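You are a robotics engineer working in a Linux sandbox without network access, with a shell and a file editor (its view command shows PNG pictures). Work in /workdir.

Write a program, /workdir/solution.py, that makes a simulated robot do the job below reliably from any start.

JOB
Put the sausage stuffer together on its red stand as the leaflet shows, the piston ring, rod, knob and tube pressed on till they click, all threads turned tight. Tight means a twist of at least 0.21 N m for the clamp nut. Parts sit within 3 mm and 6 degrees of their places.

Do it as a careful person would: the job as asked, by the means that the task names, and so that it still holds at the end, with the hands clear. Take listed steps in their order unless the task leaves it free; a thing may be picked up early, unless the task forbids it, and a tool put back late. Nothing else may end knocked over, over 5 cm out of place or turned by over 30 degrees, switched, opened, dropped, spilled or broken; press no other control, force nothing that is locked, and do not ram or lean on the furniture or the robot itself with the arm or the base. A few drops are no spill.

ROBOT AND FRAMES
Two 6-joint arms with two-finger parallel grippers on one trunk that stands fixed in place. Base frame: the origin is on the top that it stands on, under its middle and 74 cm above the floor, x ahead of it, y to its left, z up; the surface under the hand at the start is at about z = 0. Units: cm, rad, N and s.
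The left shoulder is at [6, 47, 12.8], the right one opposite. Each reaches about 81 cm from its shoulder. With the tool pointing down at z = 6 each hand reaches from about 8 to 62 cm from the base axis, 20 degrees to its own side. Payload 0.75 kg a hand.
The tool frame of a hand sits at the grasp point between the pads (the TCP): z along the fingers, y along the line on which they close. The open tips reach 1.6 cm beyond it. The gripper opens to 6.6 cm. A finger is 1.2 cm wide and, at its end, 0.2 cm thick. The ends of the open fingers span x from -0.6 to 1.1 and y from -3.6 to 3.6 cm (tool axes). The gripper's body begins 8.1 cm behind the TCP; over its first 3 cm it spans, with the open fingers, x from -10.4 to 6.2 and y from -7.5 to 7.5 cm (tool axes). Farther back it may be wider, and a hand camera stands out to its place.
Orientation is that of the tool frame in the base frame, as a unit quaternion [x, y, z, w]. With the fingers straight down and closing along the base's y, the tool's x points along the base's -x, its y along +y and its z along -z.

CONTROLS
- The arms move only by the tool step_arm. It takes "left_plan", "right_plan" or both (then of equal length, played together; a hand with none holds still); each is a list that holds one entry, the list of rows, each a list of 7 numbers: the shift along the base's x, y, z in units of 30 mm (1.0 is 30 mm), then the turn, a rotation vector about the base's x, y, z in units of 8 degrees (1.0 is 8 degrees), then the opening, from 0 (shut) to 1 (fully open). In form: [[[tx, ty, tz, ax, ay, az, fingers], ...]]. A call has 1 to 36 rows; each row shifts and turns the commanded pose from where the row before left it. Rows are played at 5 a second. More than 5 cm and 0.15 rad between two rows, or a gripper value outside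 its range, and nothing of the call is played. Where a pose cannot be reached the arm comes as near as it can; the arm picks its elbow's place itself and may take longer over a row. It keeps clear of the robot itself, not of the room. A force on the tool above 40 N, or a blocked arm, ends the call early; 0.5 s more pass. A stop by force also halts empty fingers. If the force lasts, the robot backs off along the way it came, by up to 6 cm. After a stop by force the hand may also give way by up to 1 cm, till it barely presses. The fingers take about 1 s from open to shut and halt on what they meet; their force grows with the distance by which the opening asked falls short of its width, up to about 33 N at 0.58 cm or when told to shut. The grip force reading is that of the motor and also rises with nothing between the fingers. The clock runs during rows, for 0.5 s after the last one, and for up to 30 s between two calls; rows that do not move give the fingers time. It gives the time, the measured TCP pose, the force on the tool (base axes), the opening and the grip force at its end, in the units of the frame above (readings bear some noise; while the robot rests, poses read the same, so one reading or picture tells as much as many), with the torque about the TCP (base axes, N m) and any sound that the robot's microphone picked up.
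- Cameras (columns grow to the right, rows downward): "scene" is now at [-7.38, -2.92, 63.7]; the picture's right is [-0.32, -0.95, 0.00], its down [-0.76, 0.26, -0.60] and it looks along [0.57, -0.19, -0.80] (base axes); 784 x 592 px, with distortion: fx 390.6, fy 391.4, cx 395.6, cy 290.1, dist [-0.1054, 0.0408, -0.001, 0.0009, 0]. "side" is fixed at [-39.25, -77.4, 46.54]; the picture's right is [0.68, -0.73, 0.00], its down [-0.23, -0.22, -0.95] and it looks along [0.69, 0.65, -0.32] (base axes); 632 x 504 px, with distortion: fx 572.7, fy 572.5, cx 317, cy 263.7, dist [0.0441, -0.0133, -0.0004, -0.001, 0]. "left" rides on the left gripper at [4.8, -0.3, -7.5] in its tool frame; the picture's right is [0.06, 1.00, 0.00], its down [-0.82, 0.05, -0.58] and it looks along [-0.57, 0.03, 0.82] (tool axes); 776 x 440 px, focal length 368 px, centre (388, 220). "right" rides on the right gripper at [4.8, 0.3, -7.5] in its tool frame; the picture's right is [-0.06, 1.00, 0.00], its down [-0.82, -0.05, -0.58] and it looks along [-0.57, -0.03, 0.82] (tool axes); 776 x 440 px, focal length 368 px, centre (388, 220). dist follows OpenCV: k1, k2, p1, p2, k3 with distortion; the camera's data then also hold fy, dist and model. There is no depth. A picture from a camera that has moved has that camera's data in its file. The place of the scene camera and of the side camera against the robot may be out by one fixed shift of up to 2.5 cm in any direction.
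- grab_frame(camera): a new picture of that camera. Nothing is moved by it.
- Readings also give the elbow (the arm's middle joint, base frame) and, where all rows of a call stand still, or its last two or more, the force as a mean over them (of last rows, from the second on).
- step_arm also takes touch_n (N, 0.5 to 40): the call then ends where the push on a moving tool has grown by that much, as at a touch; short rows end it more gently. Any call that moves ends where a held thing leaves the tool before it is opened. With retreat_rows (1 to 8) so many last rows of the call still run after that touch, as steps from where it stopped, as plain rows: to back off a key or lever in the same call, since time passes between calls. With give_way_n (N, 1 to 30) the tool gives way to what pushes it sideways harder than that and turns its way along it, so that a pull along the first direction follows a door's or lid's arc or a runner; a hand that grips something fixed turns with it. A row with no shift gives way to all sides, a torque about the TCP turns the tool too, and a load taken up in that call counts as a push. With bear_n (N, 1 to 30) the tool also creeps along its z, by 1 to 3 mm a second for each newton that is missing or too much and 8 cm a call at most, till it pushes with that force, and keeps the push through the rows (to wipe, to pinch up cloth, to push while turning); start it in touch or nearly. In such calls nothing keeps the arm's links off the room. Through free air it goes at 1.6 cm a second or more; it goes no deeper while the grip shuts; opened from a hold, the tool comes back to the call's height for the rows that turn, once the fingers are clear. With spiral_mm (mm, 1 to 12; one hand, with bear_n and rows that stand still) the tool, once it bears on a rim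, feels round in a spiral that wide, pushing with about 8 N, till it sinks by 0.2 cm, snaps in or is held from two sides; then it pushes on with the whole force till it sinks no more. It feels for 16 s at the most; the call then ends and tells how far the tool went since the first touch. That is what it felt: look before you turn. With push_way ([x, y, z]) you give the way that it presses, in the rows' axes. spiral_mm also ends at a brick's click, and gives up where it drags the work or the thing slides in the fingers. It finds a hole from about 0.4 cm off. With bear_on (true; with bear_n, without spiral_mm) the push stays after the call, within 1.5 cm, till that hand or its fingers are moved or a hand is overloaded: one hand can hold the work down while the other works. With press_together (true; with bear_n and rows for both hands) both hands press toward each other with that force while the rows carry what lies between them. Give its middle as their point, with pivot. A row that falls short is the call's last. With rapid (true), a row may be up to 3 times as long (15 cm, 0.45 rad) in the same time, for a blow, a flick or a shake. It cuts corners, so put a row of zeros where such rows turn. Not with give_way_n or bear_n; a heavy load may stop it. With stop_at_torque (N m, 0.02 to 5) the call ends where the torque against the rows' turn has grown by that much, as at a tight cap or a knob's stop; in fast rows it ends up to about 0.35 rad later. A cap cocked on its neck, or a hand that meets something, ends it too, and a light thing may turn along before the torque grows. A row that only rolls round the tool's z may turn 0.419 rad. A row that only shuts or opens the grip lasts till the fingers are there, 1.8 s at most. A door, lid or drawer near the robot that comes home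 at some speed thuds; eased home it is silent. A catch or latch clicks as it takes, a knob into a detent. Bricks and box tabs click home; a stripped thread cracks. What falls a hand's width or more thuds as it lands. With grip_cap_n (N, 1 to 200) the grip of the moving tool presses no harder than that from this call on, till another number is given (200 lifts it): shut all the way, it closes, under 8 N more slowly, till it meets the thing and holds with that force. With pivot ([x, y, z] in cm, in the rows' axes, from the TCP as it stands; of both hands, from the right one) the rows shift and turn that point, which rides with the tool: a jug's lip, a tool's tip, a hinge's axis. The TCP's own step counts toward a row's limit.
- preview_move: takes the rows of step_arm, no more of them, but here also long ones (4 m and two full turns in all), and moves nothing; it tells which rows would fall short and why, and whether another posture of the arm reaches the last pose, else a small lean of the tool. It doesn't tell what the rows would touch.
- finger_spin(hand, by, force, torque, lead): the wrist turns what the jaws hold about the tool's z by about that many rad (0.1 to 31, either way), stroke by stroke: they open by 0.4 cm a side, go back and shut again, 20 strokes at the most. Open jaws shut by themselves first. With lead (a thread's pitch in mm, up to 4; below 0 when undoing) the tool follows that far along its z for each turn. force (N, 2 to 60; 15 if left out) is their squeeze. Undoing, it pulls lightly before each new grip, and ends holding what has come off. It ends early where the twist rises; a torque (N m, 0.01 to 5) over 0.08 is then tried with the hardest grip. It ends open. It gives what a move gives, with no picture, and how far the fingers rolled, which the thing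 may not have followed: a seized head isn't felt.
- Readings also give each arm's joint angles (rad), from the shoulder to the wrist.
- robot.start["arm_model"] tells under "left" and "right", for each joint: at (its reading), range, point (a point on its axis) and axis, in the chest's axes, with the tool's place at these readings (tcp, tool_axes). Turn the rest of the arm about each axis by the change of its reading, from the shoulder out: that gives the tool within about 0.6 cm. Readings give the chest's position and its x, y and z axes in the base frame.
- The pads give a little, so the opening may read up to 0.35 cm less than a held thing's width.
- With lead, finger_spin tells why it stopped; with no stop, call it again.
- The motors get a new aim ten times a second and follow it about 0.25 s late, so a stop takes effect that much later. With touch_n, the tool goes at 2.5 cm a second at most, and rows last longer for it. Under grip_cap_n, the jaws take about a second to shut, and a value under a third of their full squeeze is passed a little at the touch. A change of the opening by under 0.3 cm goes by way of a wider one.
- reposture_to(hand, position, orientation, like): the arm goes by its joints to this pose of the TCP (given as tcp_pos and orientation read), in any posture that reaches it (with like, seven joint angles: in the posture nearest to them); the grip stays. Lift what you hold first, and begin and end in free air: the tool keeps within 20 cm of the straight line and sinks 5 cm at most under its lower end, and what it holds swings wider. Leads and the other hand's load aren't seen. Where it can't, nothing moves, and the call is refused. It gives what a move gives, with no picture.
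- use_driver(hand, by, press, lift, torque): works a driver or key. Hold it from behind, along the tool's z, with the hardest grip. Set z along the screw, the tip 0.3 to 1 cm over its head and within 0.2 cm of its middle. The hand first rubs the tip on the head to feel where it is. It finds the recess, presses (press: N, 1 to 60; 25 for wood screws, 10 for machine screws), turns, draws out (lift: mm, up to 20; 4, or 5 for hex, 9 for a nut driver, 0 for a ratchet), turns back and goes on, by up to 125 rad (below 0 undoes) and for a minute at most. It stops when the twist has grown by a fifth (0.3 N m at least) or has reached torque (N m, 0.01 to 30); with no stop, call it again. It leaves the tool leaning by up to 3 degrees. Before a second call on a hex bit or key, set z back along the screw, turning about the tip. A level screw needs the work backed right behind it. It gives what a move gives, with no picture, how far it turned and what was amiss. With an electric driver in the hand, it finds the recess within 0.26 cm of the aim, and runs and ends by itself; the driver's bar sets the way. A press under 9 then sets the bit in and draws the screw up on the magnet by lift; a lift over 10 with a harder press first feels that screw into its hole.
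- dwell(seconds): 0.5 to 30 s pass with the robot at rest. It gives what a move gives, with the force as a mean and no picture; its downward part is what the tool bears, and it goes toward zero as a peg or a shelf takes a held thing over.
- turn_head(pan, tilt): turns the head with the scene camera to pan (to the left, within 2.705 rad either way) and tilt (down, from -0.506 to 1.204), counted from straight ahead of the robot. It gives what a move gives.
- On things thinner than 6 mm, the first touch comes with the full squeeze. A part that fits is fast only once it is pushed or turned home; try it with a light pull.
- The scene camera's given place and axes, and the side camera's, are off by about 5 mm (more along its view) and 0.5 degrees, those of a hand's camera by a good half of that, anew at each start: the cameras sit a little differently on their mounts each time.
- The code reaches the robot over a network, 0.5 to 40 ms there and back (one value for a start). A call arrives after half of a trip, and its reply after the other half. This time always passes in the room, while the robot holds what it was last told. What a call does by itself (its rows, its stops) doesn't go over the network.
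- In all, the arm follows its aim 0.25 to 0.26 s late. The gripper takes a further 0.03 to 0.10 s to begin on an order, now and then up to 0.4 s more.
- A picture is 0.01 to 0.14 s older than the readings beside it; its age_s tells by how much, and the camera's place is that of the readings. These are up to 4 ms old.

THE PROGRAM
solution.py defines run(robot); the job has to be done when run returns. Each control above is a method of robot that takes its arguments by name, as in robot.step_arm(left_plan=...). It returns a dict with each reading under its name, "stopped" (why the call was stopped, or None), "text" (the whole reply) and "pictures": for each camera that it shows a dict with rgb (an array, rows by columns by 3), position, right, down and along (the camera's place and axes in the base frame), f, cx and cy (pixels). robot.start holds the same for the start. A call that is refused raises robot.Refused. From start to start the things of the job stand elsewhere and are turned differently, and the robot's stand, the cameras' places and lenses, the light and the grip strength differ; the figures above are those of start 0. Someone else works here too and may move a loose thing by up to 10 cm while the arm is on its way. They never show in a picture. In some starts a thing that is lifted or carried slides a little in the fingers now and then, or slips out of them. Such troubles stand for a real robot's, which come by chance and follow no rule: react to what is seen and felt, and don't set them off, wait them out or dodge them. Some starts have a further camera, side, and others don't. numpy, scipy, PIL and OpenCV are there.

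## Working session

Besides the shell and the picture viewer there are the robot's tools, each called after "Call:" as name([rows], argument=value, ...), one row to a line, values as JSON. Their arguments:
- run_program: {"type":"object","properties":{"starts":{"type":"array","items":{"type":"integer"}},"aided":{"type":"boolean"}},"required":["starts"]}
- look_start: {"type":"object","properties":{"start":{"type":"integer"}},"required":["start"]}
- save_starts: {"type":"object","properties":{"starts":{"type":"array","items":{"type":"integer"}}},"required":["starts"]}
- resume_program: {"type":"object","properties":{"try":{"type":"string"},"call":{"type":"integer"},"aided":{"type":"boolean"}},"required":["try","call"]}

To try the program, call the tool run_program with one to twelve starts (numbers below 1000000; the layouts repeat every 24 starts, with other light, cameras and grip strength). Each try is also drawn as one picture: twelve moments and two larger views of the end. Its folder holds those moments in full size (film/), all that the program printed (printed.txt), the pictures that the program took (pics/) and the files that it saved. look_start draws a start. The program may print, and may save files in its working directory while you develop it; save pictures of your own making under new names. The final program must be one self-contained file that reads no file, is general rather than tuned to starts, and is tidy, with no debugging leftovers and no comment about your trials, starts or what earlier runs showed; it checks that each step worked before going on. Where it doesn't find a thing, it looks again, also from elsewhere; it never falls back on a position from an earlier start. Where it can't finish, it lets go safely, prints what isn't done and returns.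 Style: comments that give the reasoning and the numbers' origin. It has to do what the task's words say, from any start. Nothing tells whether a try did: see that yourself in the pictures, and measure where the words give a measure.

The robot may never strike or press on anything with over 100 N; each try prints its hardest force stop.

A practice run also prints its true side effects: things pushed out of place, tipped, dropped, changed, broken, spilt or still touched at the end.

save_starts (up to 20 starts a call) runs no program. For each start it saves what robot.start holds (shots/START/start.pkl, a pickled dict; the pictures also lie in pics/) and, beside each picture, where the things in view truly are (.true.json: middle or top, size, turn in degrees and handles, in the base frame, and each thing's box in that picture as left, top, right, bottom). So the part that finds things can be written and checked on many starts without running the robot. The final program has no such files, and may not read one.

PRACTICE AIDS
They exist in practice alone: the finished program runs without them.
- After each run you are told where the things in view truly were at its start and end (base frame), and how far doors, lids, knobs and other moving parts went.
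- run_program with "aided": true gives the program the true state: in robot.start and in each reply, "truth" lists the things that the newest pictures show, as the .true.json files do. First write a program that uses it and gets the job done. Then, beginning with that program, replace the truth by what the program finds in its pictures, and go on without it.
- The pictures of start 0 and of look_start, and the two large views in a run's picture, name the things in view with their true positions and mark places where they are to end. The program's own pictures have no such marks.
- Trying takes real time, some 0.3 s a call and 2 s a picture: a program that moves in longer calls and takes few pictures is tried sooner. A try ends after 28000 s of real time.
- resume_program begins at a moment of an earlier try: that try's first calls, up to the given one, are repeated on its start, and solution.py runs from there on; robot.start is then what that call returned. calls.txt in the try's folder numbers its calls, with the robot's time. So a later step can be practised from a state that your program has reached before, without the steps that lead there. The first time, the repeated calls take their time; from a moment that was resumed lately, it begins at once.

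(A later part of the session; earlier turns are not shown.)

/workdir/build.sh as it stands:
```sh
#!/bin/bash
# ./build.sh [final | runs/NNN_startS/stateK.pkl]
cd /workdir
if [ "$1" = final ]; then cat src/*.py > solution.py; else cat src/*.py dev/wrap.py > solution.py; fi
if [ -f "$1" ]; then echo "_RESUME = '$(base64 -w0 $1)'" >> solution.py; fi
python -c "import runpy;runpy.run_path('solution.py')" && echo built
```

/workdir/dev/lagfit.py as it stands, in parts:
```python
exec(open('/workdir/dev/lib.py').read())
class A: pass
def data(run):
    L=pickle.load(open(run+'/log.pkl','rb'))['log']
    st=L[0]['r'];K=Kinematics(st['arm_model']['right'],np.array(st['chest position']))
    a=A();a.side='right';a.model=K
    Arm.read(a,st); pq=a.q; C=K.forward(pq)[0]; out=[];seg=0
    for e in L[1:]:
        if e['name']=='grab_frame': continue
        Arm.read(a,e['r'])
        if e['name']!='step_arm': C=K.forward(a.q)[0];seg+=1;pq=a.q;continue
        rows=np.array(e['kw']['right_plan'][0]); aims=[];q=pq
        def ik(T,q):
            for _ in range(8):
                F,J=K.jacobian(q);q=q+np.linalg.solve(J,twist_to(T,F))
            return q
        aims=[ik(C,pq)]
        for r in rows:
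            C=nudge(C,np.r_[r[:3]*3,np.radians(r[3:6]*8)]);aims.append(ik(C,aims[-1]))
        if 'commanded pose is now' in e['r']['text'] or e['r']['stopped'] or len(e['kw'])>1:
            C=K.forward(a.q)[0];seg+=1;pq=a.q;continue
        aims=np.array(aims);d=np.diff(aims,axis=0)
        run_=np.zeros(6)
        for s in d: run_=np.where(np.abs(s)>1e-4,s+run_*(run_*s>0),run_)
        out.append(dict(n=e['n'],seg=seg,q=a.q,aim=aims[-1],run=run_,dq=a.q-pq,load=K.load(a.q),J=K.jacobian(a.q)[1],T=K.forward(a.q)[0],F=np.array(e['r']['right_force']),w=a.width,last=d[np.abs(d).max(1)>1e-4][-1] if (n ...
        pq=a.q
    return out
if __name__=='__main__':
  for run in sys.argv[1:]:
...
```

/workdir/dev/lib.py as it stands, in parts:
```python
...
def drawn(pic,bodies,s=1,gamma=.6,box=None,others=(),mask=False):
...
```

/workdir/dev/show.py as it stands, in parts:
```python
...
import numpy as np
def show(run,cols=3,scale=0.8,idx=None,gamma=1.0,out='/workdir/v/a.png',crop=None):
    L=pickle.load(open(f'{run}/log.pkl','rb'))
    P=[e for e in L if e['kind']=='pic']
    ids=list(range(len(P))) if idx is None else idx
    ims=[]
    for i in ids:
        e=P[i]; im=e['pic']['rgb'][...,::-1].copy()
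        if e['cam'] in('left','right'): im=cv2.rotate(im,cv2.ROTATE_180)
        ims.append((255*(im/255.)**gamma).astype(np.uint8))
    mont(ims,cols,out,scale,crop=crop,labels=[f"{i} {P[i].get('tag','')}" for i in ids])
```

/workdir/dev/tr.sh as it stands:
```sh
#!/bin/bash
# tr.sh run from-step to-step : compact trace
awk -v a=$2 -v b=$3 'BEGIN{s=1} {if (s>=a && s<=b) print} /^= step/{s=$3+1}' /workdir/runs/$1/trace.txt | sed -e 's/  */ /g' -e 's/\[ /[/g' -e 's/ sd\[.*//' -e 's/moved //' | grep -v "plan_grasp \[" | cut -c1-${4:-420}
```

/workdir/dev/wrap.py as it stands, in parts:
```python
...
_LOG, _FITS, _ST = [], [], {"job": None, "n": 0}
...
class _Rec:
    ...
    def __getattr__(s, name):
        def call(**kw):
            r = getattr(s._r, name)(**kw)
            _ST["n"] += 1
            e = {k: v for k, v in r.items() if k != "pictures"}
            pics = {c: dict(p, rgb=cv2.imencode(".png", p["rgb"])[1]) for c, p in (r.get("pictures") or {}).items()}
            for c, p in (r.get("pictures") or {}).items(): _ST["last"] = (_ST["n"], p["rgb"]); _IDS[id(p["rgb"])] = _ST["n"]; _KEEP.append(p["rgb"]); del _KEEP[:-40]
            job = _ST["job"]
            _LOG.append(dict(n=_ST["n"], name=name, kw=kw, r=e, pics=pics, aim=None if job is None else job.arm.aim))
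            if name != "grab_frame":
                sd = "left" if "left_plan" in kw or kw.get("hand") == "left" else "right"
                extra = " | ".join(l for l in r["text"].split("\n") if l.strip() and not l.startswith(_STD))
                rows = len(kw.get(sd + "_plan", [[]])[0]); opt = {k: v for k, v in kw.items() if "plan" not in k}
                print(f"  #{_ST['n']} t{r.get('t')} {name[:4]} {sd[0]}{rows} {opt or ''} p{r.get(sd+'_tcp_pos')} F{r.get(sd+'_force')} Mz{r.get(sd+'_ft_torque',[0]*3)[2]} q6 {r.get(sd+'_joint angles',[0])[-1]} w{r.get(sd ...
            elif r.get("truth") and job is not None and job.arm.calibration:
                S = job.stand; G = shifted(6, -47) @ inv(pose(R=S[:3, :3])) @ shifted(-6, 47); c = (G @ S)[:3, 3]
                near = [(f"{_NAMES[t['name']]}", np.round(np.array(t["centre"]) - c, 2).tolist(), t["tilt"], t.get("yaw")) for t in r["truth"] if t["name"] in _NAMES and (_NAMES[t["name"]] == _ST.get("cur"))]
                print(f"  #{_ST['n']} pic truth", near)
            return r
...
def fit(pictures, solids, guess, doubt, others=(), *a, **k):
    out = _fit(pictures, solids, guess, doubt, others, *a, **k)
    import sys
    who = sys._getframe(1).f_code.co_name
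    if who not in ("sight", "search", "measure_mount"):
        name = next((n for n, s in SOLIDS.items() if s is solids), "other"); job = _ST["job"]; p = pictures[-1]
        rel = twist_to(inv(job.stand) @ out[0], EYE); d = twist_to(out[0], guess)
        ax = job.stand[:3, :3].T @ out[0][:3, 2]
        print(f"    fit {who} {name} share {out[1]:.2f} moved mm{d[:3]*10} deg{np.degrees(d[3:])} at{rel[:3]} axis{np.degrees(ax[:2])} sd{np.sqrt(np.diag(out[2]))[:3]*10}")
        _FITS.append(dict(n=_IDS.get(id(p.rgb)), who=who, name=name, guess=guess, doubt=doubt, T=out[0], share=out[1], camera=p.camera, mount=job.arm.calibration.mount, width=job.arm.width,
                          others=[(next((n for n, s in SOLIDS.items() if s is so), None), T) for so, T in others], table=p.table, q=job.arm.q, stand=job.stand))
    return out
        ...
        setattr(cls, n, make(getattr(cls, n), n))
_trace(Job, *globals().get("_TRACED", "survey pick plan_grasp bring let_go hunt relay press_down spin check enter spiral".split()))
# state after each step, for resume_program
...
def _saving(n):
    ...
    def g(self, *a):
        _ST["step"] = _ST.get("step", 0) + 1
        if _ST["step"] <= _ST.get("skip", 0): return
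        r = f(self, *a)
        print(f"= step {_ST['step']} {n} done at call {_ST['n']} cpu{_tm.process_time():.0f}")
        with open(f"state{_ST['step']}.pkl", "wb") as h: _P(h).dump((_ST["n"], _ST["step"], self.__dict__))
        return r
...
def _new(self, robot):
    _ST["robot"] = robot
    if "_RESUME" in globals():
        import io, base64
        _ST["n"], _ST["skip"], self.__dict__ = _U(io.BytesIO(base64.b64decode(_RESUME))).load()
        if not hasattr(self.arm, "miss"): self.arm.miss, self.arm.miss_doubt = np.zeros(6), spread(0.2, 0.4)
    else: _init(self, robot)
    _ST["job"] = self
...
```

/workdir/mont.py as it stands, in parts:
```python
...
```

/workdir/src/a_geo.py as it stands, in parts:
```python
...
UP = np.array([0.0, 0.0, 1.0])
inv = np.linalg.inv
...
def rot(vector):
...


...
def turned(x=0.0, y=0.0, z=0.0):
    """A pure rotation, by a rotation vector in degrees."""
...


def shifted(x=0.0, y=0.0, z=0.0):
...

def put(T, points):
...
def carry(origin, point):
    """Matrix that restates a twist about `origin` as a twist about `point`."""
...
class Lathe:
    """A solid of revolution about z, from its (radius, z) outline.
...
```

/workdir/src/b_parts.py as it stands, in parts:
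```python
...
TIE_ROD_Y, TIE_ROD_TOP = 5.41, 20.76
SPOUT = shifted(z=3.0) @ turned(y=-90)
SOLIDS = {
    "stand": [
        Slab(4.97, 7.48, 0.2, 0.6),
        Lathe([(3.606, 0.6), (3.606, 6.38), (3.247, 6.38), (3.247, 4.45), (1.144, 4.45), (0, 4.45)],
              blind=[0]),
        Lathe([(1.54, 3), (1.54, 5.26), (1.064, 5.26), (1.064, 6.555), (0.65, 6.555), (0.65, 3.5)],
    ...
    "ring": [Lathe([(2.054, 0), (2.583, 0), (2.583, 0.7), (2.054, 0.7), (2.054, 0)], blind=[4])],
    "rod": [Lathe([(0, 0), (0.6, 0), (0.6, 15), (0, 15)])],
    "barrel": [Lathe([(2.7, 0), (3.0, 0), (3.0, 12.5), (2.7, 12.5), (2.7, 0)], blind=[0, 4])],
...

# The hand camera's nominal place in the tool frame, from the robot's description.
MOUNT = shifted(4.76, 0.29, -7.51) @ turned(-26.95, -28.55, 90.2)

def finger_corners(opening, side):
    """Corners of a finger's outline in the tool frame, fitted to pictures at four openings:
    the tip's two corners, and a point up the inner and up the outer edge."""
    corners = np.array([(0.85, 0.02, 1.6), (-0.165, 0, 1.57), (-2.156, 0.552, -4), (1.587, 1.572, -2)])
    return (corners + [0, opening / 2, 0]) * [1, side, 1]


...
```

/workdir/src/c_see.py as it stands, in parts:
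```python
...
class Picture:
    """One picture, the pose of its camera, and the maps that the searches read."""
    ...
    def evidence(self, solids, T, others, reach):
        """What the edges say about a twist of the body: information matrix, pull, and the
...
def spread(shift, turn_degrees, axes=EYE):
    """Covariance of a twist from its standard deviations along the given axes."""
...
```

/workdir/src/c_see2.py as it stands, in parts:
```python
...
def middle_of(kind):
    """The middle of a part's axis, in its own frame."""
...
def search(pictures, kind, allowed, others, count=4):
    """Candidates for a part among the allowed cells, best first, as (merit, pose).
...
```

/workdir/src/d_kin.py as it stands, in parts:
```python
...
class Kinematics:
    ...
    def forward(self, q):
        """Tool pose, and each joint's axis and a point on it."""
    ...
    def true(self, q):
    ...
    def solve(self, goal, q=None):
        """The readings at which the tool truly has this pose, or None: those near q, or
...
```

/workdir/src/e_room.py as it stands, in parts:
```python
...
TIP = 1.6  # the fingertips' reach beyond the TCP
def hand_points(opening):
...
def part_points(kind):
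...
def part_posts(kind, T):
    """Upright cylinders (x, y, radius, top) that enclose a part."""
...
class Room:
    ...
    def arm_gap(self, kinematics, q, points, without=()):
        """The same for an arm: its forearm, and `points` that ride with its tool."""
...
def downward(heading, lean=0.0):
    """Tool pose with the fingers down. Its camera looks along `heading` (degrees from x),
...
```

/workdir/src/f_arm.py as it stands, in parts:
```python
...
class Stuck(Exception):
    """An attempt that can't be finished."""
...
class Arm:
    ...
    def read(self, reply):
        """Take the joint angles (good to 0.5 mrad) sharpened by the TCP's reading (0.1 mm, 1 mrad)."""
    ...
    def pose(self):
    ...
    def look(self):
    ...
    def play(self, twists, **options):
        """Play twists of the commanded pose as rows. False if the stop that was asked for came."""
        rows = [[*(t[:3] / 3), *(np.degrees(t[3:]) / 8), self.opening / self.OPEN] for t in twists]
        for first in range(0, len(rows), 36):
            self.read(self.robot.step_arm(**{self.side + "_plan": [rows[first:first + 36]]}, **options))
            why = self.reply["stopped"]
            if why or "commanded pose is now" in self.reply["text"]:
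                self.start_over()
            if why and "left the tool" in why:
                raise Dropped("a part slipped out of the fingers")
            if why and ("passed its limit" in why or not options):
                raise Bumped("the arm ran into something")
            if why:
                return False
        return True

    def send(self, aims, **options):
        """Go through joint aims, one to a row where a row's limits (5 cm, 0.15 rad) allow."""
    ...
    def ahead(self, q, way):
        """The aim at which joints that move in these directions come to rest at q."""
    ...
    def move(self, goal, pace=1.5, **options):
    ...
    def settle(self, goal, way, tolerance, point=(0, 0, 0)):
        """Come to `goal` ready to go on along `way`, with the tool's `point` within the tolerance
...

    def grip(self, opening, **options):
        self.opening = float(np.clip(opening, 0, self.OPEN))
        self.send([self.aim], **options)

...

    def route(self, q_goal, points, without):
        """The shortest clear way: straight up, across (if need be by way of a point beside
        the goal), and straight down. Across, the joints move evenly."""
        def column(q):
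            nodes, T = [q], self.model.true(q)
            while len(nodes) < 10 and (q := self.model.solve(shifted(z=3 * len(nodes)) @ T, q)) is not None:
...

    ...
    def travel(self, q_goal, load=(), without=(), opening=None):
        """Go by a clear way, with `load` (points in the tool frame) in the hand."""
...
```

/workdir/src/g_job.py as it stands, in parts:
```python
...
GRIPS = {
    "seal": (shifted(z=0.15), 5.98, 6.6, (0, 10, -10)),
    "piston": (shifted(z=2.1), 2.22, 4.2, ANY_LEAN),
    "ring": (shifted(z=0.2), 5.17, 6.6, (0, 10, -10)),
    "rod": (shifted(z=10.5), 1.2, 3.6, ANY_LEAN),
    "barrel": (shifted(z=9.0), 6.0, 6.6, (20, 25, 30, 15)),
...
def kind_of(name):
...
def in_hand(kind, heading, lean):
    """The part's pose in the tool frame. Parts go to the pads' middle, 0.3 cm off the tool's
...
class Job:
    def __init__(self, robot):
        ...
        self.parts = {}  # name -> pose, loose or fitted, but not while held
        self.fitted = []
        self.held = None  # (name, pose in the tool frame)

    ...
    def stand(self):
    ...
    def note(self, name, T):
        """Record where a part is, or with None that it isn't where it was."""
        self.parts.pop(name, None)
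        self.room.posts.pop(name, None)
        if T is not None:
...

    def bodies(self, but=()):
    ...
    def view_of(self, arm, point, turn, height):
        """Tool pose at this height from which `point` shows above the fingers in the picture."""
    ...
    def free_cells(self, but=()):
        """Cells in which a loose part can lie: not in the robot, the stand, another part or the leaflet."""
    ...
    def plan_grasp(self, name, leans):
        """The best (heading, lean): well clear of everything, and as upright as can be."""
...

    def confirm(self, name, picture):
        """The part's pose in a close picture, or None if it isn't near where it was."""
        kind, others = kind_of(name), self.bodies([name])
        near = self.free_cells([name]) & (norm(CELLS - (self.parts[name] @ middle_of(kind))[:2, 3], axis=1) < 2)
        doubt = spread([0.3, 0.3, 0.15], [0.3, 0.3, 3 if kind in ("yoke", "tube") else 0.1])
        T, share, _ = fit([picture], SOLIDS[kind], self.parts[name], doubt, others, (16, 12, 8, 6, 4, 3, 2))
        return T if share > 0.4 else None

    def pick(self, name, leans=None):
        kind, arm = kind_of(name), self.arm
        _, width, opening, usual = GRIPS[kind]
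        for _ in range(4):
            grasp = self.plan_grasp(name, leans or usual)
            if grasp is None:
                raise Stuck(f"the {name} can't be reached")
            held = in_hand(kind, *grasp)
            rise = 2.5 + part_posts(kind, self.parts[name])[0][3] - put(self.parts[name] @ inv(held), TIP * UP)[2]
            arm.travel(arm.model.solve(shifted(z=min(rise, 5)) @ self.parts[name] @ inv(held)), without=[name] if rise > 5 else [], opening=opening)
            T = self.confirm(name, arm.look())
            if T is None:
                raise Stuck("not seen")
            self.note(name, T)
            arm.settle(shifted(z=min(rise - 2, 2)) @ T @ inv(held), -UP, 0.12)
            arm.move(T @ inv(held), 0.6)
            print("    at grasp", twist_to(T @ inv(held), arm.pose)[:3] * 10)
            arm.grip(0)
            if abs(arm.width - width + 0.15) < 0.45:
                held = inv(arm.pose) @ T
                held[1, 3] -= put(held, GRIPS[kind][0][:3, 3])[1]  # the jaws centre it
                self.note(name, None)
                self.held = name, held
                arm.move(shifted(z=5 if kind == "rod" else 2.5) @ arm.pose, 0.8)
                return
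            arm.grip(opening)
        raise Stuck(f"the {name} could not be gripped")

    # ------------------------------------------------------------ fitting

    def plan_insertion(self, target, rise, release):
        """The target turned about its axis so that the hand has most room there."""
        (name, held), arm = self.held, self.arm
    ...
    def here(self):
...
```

View /workdir/runs/017_start0/film.png

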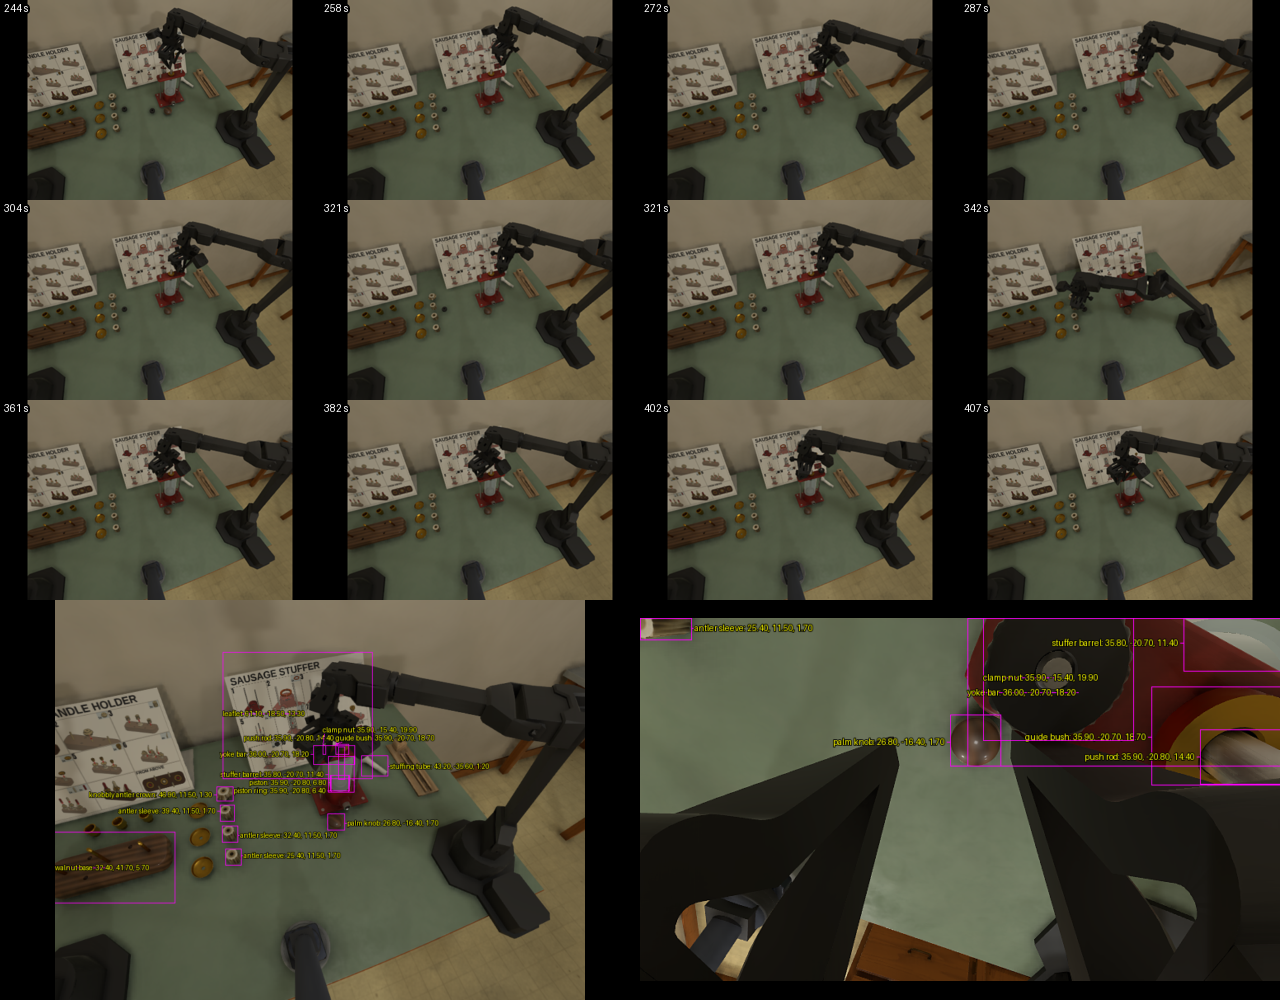

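```bash
cd /workdir; cat > dev/fits.py <<'EOF'
# fits.py RUN NAME [who] [box] [scale] [cols]: draw logged fits
exec(open('/workdir/dev/lib.py').read())
def load(run):
    D=pickle.load(open('/workdir/runs/'+run+'/log.pkl','rb'));return {e['n']:e for e in D['log']},D['fits']
def picture_of(L,f):
    d=list(L[f['n']]['pics'].values())[0];d=dict(d,rgb=cv2.imdecode(d['rgb'],1))
    p=Picture(d,f['camera'],f['mount'] if 'dist' not in d or d['dist'] is None else None,f['width']);p.table=f['table'];return p
def others_of(f): return [(SOLIDS[n],T) for n,T in f['others'] if n]
if __name__=='__main__':
    a=sys.argv+[None]*5;ims=[]
    for run in a[1].split(','):
        L,F=load(run)
        for f in F:
            if f['name'] in a[2].split(',') and f['n'] and (a[3] in (None,'all') or f['who'] in a[3].split(',') or str(f['n']) in a[3].split(',')):
                p=picture_of(L,f);im=drawn(p,[(SOLIDS[f['name']],f['T'])],int(a[5] or 1),box=int(a[4]) if a[4] and a[4]!='0' else None,others=others_of(f))
                cv2.putText(im,f"{run[4:]} #{f['n']} {f['who']} {f['share']:.2f}",(3,14),0,.45,(0,255,0));ims.append(im)
    c=int(a[6] or 2);ims+=[ims[0]*0]*(-len(ims)%c)
    cv2.imwrite('/workdir/v/a.png',np.vstack([np.hstack(ims[i:i+c]) for i in range(0,len(ims),c)]))
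EOF
python dev/fits.py 014_start9,014_start0 rod measure_held 0 1 2
```

```text
(no output)
```

View /workdir/v/a.png

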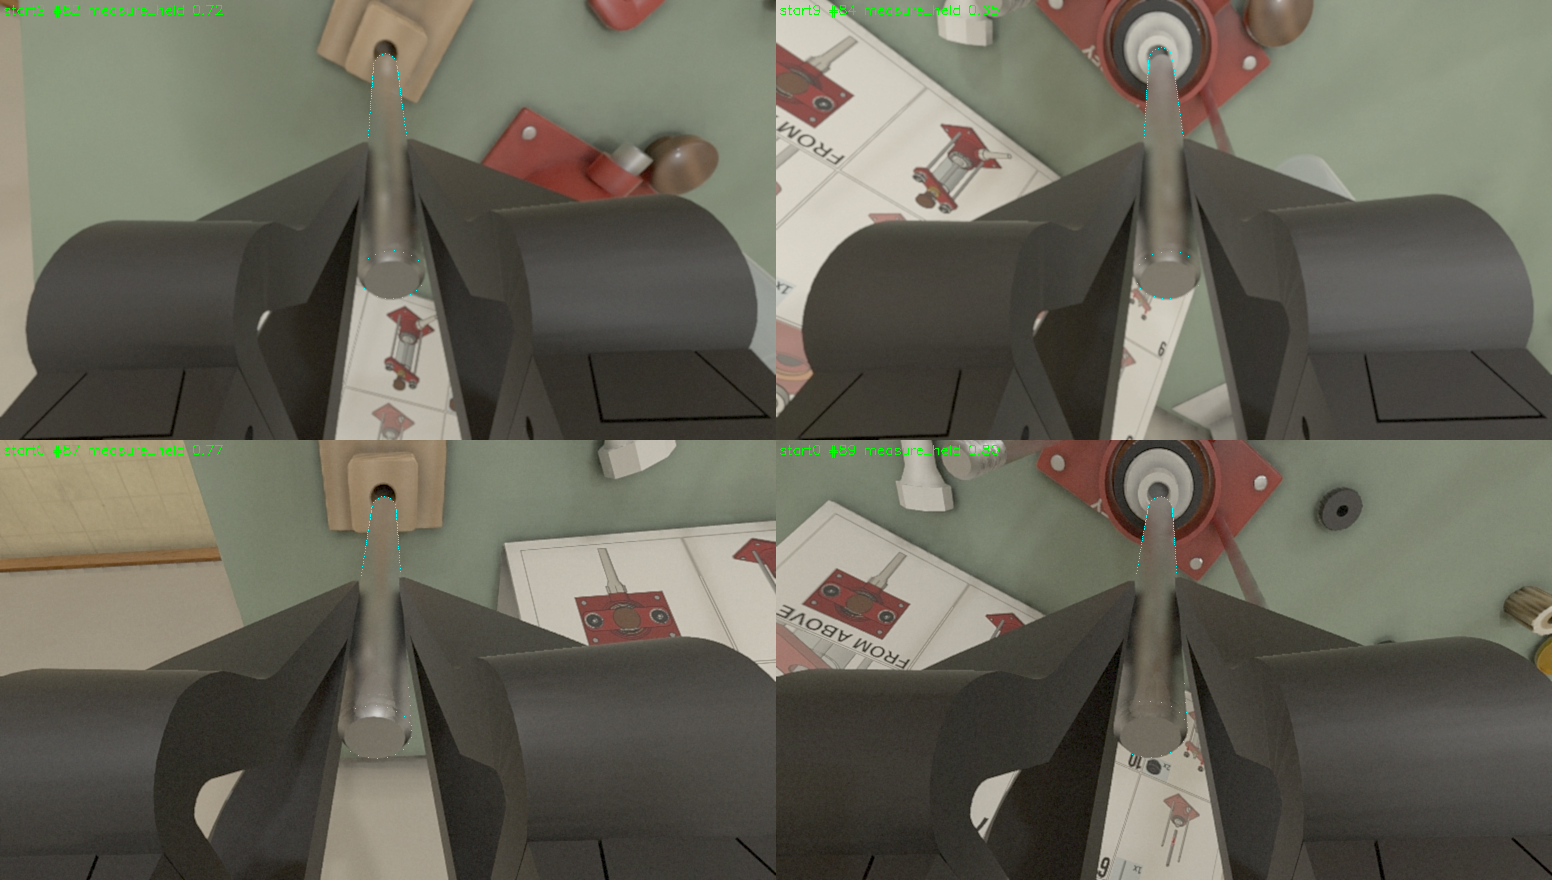

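```bash
cd /workdir; python - <<'EOF'
s=open('src/f_arm.py').read()
a=s.index("    def grip(self"); b=s.index("    def route(self")
s=s[:a]+'''    def grip(self, opening):
        """Move the fingers. The aim goes to the middle of the joints' friction first, so that
        the arm neither presses nor creeps when it is shaken."""
        self.opening, self.way = float(np.clip(opening, 0, self.OPEN)), np.zeros(6)
        self.send([self.ahead(self.q, self.way)] * 2)

    def roll(self, angle, step, **options):
        """Turn the last joint alone, by `step` rad a row."""
        axis = self.model.forward(self.aim)[0][:3, :3] @ rot(-self.miss[3:]) @ UP
        self.aim = self.aim + angle * np.eye(6)[5]
        self.miss[3:] = rot(-angle * UP) @ self.miss[3:]
        n = int(abs(angle) / step) + 1
        return self.play([np.r_[0, 0, 0, axis * angle / n]] * n, **options)

'''+s[b:]
s=s.replace('''        rows = [[*(t[:3] / 3)''','''        self.heard = ""
        rows = [[*(t[:3] / 3)''').replace('''            why = self.reply["stopped"]
''','''            why, self.heard = self.reply["stopped"], self.heard + str(self.reply.get("heard", ""))
''')
open('src/f_arm.py','w').write(s)
EOF
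python - <<'EOF'
exec(open('/workdir/dev/lib.py').read())
L=pickle.load(open('/workdir/runs/014_start0/log.pkl','rb'))['log']
for e in L:
    if 'heard' in e['r'].get('text',''): print(e['n'],{k:v for k,v in e['r'].items() if 'hear' in k or 'sound' in k},e['r']['right_force'],[l for l in e['r']['text'].split('\n') if 'heard' in l])
EOF
dev/tr.sh 014_start0 11 12 170 | grep -v settled | tail -62 | grep -E "height|heard|F\[" | awk '{printf "%s", $0; if (/height/) printf "\n"}' | sed -e 's/.*#/#/' | cut -c1-200
```

```text
77 {'heard': 'snap'} [2.2, 2.1, 15.9] ['heard: snap']
95 {'heard': 'snap'} [7.6, 5.0, 20.7] ['heard: snap']
262 {'heard': 'snap'} [3.2, 0.1, 4.7] ['heard: snap']
296 {'heard': 'snap'} [-15.2, -8.4, 12.4] ['heard: snap']
#293 t708.5 step r3 p[27.77, -20.82, 3.66] F[-4.2, -9.1, 2.7] w2.96 g33.1  height [0.02 -0.12 0.96]
#294 t709.4 step r2 p[28.3, -20.88, 3.63] F[-5.8, -9.0, 3.1] w2.96 g33.0  height [0.07 -0.04 0.44]
#295 t710.4 step r2 p[28.78, -20.89, 3.64] F[-6.3, -10.1, 4.1] w2.96 g33.0  height [0.08 -0.03 -0.06]
#296 t711.3 step r2 p[28.9, -20.91, 3.64] F[-15.2, -8.4, 12.4] w2.98 g33.1 heard: snap height [0.08 -0. -0.16]
#297 t712.4 step r3 p[28.92, -20.89, 3.64] F[-24.6, -17.3, 14.7] w2.96 g33.2  height [0.09 -0. -0.17]
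#300 t716.0 step r5 p[26.15, -19.8, 8.15] F[0.8, -1.3, -8.1] w4.18 g0.1 
```

```bash
cd /workdir; python - <<'EOF'
s=open('src/g_job.py').read()
a=s.index("    def confirm(self")
s=s[:a]+'''    def confirm(self, name, picture):
        """The part's pose in a close picture, or None if it isn't near where it was."""
        kind = kind_of(name)
        doubt = spread([0.3, 0.3, 0.03], [0.2, 0.2, 3 if kind in ("yoke", "tube") else 0.1])
        T, share, _ = fit([picture], SOLIDS[kind], self.parts[name], doubt, self.bodies([name]), (16, 12, 8, 6, 4, 3, 2))
        return T if share > 0.42 else None

    def overhead(self, point, turn):
        """A picture of `point` from well above, the camera turned by `turn` degrees from the arm's way."""
        arm = self.arm
        way = point[:2] - arm.model.points[0, :2]
        for lean, height in itertools.product((0, 15, 30, 45), (20, 26)):
            q = arm.model.solve(self.view_of(arm, point, downward(np.degrees(np.arctan2(way[1], way[0])) + turn, lean), height))
            if q is not None and self.room.arm_gap(arm.model, q, hand_points(arm.OPEN)) > 2:
                arm.travel(q, opening=arm.OPEN)
                return [arm.look()]
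        return []

    def hunt(self, name, near):
        """Find a part that isn't where it was: first round `near`, then all over the table."""
        self.note(name, None)
        spots = [(near, 0), (near, 70), (near, -70)]
        spots += [(np.array([x, y, 0]), 0) for x, y in ((20, -25), (40, -35), (42, -5), (20, 0), (30, 10))]
        pictures = []
        for point, turn in spots:
            pictures += self.overhead(point, turn)
            found = search(pictures, kind_of(name), self.free_cells(), self.bodies()) if len(pictures) > 1 else []
            print("    hunt", [(round(m, 2), T[:3, 3]) for m, T in found])
            if found and found[0][0] > 0.4:
                return self.note(name, found[0][1])
        raise Stuck(f"the {name} is nowhere to be seen")

    def pick(self, name):
        kind, arm = kind_of(name), self.arm
        middle, width, opening, leans = GRIPS[kind]
        if name not in self.parts:
            self.hunt(name, self.last_seen.get(name, self.stand[:3, 3]) * [1, 1, 0])
        grasp = self.plan_grasp(name, leans)
        if grasp is None:
            raise Stuck(f"the {name} can't be reached")
        held = in_hand(kind, *grasp)
        tool = self.parts[name] @ inv(held)
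        rise = 2.5 + part_posts(kind, self.parts[name])[0][3] - put(tool, TIP * UP)[2]
        arm.travel(arm.model.solve(shifted(z=min(rise, 5)) @ tool), without=[name] if rise > 5 else [], opening=opening)
        T = self.confirm(name, arm.look())
        self.note(name, T)
        if T is None:
            raise Stuck(f"the {name} has been moved")
        arm.settle(shifted(z=min(rise - 2, 2)) @ T @ inv(held), -UP, 0.12)
        arm.move(T @ inv(held), 0.6)
        arm.grip(0)
        self.note(name, None)
        if abs(arm.width - width + 0.15) > 0.45:
            arm.grip(opening)
            raise Stuck(f"the {name} could not be gripped")
        held = inv(arm.pose) @ T
        held[1, 3] -= put(held, middle[:3, 3])[1]  # the jaws centre it
        self.held, self.gripped, self.views = (name, held), held, []
        arm.move(shifted(z=5 if kind == "rod" else 2.5) @ arm.pose, 0.8)

    # ------------------------------------------------------------ fitting

    def plan_insertion(self, target, rise, release):
        """The target turned about its axis so that the hand has most room there."""
        (name, held), arm = self.held, self.arm
        points, best = hand_points(release), (np.inf, None)
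        for turn in (0, 180) if name == "yoke" else range(0, 360, 5):
            goal = target @ turned(z=turn)
            q = arm.model.solve(goal @ inv(held))
            if q is None or arm.model.solve(goal @ shifted(z=rise) @ inv(held), q) is None:
                continue
            gap = self.room.arm_gap(arm.model, q, points[points[:, 2] < -2], ["clutter", "rod", "barrel"] if name != "tube" else ["clutter"])
            cost = max(0, 1.5 - gap) ** 2 + 0.1 * abs(q[5]) + 2 * (1 + (goal @ inv(held))[2, 2])
            if gap > 0.1 and cost < best[0]:
                best = cost, goal
        if best[1] is None:
            raise Stuck(f"there is no room to put the {name} in")
        return best[1]

    def measure_held(self, picture):
        """Measure how the part lies in the fingers. It stays put in the pictures while what is
        behind it changes, so all of them are fitted together, unless it has slid."""
        name, held = self.held
        tool, solids, others = self.arm.pose, SOLIDS[kind_of(name)], self.bodies([name])
        for view in self.views:
            view.camera = picture.camera

        def fitted(pictures, guess, shift, turn, reaches, start=None):
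            A = carry(put(tool, TIP * UP), (tool @ guess)[:3, 3])
            T = fit(pictures, solids, tool @ guess, A @ spread(shift, turn, tool) @ A.T, others, reaches, start)[0]
            return picture.evidence(solids, T, others, 2)[2], T

        self.views.append(picture)
        share, T = fitted(self.views, self.gripped, [0.12, 0.05, 0.15], [0.8, 1, 1], (10, 6, 4, 3, 2, 2), tool @ held)
        slid = max((fitted([picture], held, [0.5, 0.06, 0.5], [1, 10, 2], (reach, 16, 12, 8, 6, 4, 3, 2, 2))
                    for reach in (16, 30)), key=lambda f: f[0])
        if slid[0] > share + 0.15:
            share, T = slid
            self.gripped, self.views = inv(tool) @ T, [picture]
        self.held = name, inv(tool) @ T
        return share

    def sight_stand(self, picture):
        """The shift from where the model has the stand to where this picture shows it."""
        doubt = self.arm.calibration.play(self.arm.q, self.stand[:3, 3], 0.001)
        T = fit([picture], SOLIDS["stand"], self.stand, doubt, self.bodies(["stand"]), (6, 4, 3, 2, 2))[0]
        return T @ inv(self.stand)

    def bring(self, target, hover, release):
        """Carry the held part to `hover` cm before its target. Returns the target, turned as it will lie."""
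        arm = self.arm
        self.measure_held(arm.look())
        name, held = self.held
        place = self.plan_insertion(target, hover, release)
        arm.travel(arm.model.solve(place @ shifted(z=hover) @ inv(held)), [put(held, part_points(kind_of(name)))])
        return place

    def observe(self, place):
        """Measure the held part and the stand from here. Returns the goal to steer the part to."""
        picture = self.arm.look()
        self.measure_held(picture)
        return self.sight_stand(picture) @ place

    def height(self, goal):
        p = (inv(goal) @ self.arm.pose @ self.held[1])[:3, 3]
        print("    height", p)
        return p[2]

    def lower(self, goal, height, pace=0.4):
        """Aim the part at this height before its goal. Returns the height that it comes to."""
        self.arm.move(goal @ shifted(z=height) @ inv(self.held[1]), pace, free=False)
        return self.height(goal)

    def line_up(self, goal, height):
        held = self.held[1]
        self.arm.settle(goal @ shifted(z=height) @ inv(held), -goal[:3, 2], 0.07, held[:3, 3])

    def enter(self, place, gate):
        """Get the part past a rim that it meets `gate` cm before its place. If it lands on the
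        rim, lift it, measure again and try a little to one side. Returns the goal."""
        for aside in (0, 0), (0, 0), (0.08, 0), (-0.08, 0), (0, 0.08), (0, -0.08):
            goal = self.observe(place) @ shifted(*aside)
            self.line_up(goal, gate + 0.4)
            if self.lower(goal, gate - 0.75) < gate - 0.38:
                return goal
            self.lower(goal, gate + 0.8)
        raise Stuck(f"the {self.held[0]} doesn't go in")

    def press(self, goal):
        """Push the part home till it clicks. The arm gives 10 N for each cm of overtravel."""
        for depth in 0.2, 0.5, 0.8, 1.1, 1.4, 1.7, 2.0:
            if "snap" in self.arm.heard:
                return
            self.lower(goal, -depth)
        if "snap" not in self.arm.heard:
            raise Stuck(f"the {self.held[0]} doesn't click")

    def let_go(self, opening, T, rise=4, way=UP):
        arm, name = self.arm, self.held[0]
        arm.grip(opening)
        self.held = None
        self.note(name, T)
        arm.move(pose(rise * way) @ arm.pose, 1.0)
        return self.check(name, arm.look())

    def check(self, name, picture):
        fix = self.sight_stand(picture)
        T, share, _ = fit([picture], SOLIDS[kind_of(name)], fix @ self.parts[name], spread([0.2, 0.2, 0.05], 0.3), self.bodies([name]), (12, 8, 6, 4, 3, 2, 2))
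        self.note(name, inv(fix) @ T)
        return picture

    def at(self, z, y=0.0):
        return self.stand @ shifted(0, y, z)

    def over(self, name, z):
        return pose([*self.parts[name][:2, 3], z], self.stand[:3, :3])

    def fit_seal(self, name):
        place = self.bring(self.at(4.6), 4.5, 6.6)
        goal = self.observe(place)
        self.line_up(goal, 2.2)
        self.lower(goal, 1.75)
        self.let_go(6.6, place)

    def fit_piston(self, name):
        place = self.bring(self.at(5.1), 4, 3.4)
        goal = self.observe(place)
        self.line_up(goal, 0.6)
        self.lower(goal, -0.15)
        self.let_go(3.4, place)

    def fit_ring(self, name):
        place = self.bring(self.over("piston", 6.0), 4, 5.6)
        self.press(self.enter(place, 0.76))
        self.check("piston", self.let_go(5.6, place))

    def fit_rod(self, name):
        place = self.bring(self.over("piston", 6.9), 4.5, 3)
        goal = self.enter(place, 1.55)
        self.lower(goal, 0)
        self.press(goal)
        self.check("piston", self.let_go(3, place))
        self.note("rod", self.over("piston", 6.9))
        self.note("ring", self.over("piston", 6.0))

    def fit_barrel(self, name):
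        place = self.bring(self.over("piston", 5.1), 18.5, 6.6)
        goal = self.observe(place)
        self.lower(goal, 12, 1.5)
        self.arm.move(goal @ shifted(z=3.5) @ inv(self.held[1]))
        self.lower(self.enter(place, 1.6), -0.3)
        self.let_go(6.6, place, 9)

    def fit_yoke(self, name):
        place = self.bring(self.at(17.6) @ turned(z=90), 6.2, 5)
        goal = self.observe(place)
        self.line_up(goal, 4.7)
        self.lower(goal, 3.8)
        self.lower(self.enter(place, 3.16), -0.3)
        self.check("rod", self.let_go(5, place, 6))

    def fit_bush(self, name):
        place = self.bring(self.over("rod", 17.66), 6.2, 4)
        self.lower(self.enter(place, 4.2), 1.9)
        place = pose(self.at(17.66)[:3, 3], place[:3, :3])
        self.lower(self.enter(place, 1.14), -0.3)
        self.check("rod", self.let_go(4, place, 5))

    def fit_nut(self, name):
        y = TIE_ROD_Y if "nut" in map(kind_of, self.fitted) else -TIE_ROD_Y
        place = self.bring(self.at(18.8, y), 4.5, 3.8)
        goal = self.enter(place, 1.96)
        self.lower(goal, 0.75)
        self.arm.grip(3.8)
        self.held = None
        self.note(name, place)
        for k in range(6):
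            self.stroke(goal[:3, 3] + (0.73 - 0.11 * k) * UP, 0.4, 0.15)
        self.arm.grip(3.8)
        self.arm.move(shifted(z=4) @ self.arm.pose, 1.0)

    def upright(self, nut, wrist):
        """Joints for the upright hand round a nut at this point, with the last joint at `wrist`."""
        q = self.arm.model.solve(shifted(*nut) @ shifted(z=0.6 + TIP) @ downward(0))
        return np.r_[q[:5], wrist]

    def stroke(self, nut, step, torque, angle=5.6):
        """Wind the open hand back, grip the nut and turn it. False if the twist ended the stroke."""
        arm = self.arm
        arm.grip(3.8)
        arm.settle(arm.model.true(self.upright(nut + 0.2 * UP, arm.q[5])), -UP, 0.15)
        arm.grip(3.8)
        arm.roll(2.8 - angle - arm.aim[5], 0.4)
        arm.grip(0)
        if not 2.5 < arm.width < 3.1:
            raise Stuck("a nut isn't on its tie rod")
        arm.move(shifted(z=-0.15) @ arm.pose, free=False)
        return arm.roll(angle, step, stop_at_torque=torque)

    def tighten(self):
        arm = self.arm
        for name in "nut 2", "nut 1", "nut 2":
            place = self.parts[name]
            arm.travel(self.upright(place[:3, 3] + 4 * UP, 0), opening=3.8)
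            picture = arm.look()
            nut = (self.sight_stand(picture) @ place)[:3, 3]
            for _ in range(4):
                if not self.stroke(nut, 0.12, 0.3, 4):
                    break
            for k in range(6):
                arm.roll(0.039, 0.04)
            arm.grip(3.8)
            arm.move(shifted(z=4) @ arm.pose, 1.0)

    def fit_knob(self, name):
        place = self.bring(self.over("rod", 20.73), 4, 5.4)
        self.press(self.enter(place, 1.17))
        self.let_go(5.4, place)

    def fit_tube(self, name):
        place = self.bring(self.stand @ SPOUT @ shifted(z=5.35), 3.2, 4.2)
        self.press(self.enter(place, 1.2))
        self.let_go(4.2, place, 5, -self.arm.pose[:3, 2])

    def mount(self, name):
        """Fetch and fit one part, starting afresh after a mishap."""
        arm = self.arm
        for _ in range(4):
            try:
                self.pick(name)
                getattr(self, "fit_" + kind_of(name))(name)
                return self.fitted.append(name)
            except Stuck as trouble:
                print(f"{name}: {trouble}")
                if isinstance(trouble, Dropped):
                    self.last_seen[name], self.held = (arm.pose @ self.held[1])[:3, 3], None
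                    arm.grip(arm.OPEN)
                elif self.held or isinstance(trouble, Bumped):
                    raise
        raise Stuck(f"the {name} could not be fitted")


STEPS = [("survey",), *[("mount", name) for name in ("seal", "piston", "ring", "rod", "barrel", "yoke", "bush", "nut 1", "nut 2")],
         ("tighten",), ("mount", "knob"), ("mount", "tube")]
'''
s=s.replace('''        self.parts.pop(name, None)
''','''        if name in self.parts:
            self.last_seen[name] = self.parts.pop(name)[:3, 3]
''').replace("        self.fitted = []\n","        self.last_seen, self.fitted = {}, []\n").replace('"rod": (shifted(z=10.5)','"rod": (shifted(z=9.0)')
open('src/g_job.py','w').write(s)
s=open('src/b_parts.py').read()
s=s.replace("(3.247, 4.45), (1.144, 4.45), (0, 4.45)","(3.247, 4.6), (1.144, 4.6), (0, 4.6)").replace('[Lathe([(0, 0), (0.6, 0), (0.6, 15), (0, 15)])]','[Lathe([(0, 0), (0.45, 0), (0.6, 0.15), (0.6, 14.85), (0.45, 15), (0, 15)], blind=[3])]')
a=s.index("# The hand camera's nominal"); b=s.index("def finger_corners")
s=s[:a].rstrip()+"\n\n\n"+s[b:]
open('src/b_parts.py','w').write(s)
s=open('dev/wrap.py').read()
s=s.replace('who not in ("sight", "search", "measure_mount")','who not in ("sight", "search", "measure_mount")').replace('''    who = sys._getframe(1).f_code.co_name
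''','''    who = sys._getframe(1).f_code.co_name
    if who == "fitted": who = "firm" if a[0][0] == 10 else "loose"
''')
s=s.replace('''        self.arm.miss, self.arm.miss_doubt = np.zeros(6), spread(0.2, 0.4)''','XX')
s=s.replace('"survey pick plan_grasp bring let_go hunt relay press_down spin check enter spiral"','"survey pick plan_grasp bring let_go hunt press stroke tighten check enter"')
s=s.replace('''print(f"= step {_ST['step']} {n} done''','''print(f"= step {_ST['step']} {n} {a} done''')
s=s.replace('''print(f"  #{_ST['n']} pic truth", near)''','''if job.held:
                    H = job.arm.pose @ job.held[1]; near.append(("believed", np.round((G @ H @ middle_of(kind_of(job.held[0])))[:3, 3] - c, 2).tolist()))
                print(f"  #{_ST['n']} pic truth", near)''')
open('dev/wrap.py','w').write(s)
EOF
./build.sh; tail -8 src/h_run.py
```

```text
STEPS = [("survey",), ("do_seal",), ("do_piston",), ("do_ring",), ("do_rod",), ("do_barrel",), ("do_yoke",), ("do_bush",),
         ("do_nut", "nut 1", -TIE_ROD_Y), ("do_nut", "nut 2", TIE_ROD_Y), ("do_knob",), ("do_tube",)]


def run(robot):
    job = Job(robot)
    for name, *args in STEPS:
        getattr(job, name)(*args)
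Traceback (most recent call last):
  File "<string>", line 1, in <module>
    import runpy;runpy.run_path('solution.py')
                 ~~~~~~~~~~~~~~^^^^^^^^^^^^^^^
  File "<frozen runpy>", line 294, in run_path
  File "<frozen runpy>", line 98, in _run_module_code
  File "<frozen runpy>", line 88, in _run_code
  File "solution.py", line 1546, in <module>
    for _n in {s[0] for s in STEPS}: _saving(_n)
                                     ~~~~~~~^^^^
  File "solution.py", line 1537, in _saving
    f = getattr(Job, n)
AttributeError: type object 'Job' has no attribute 'do_bush'. Did you mean: 'fit_bush'?
```

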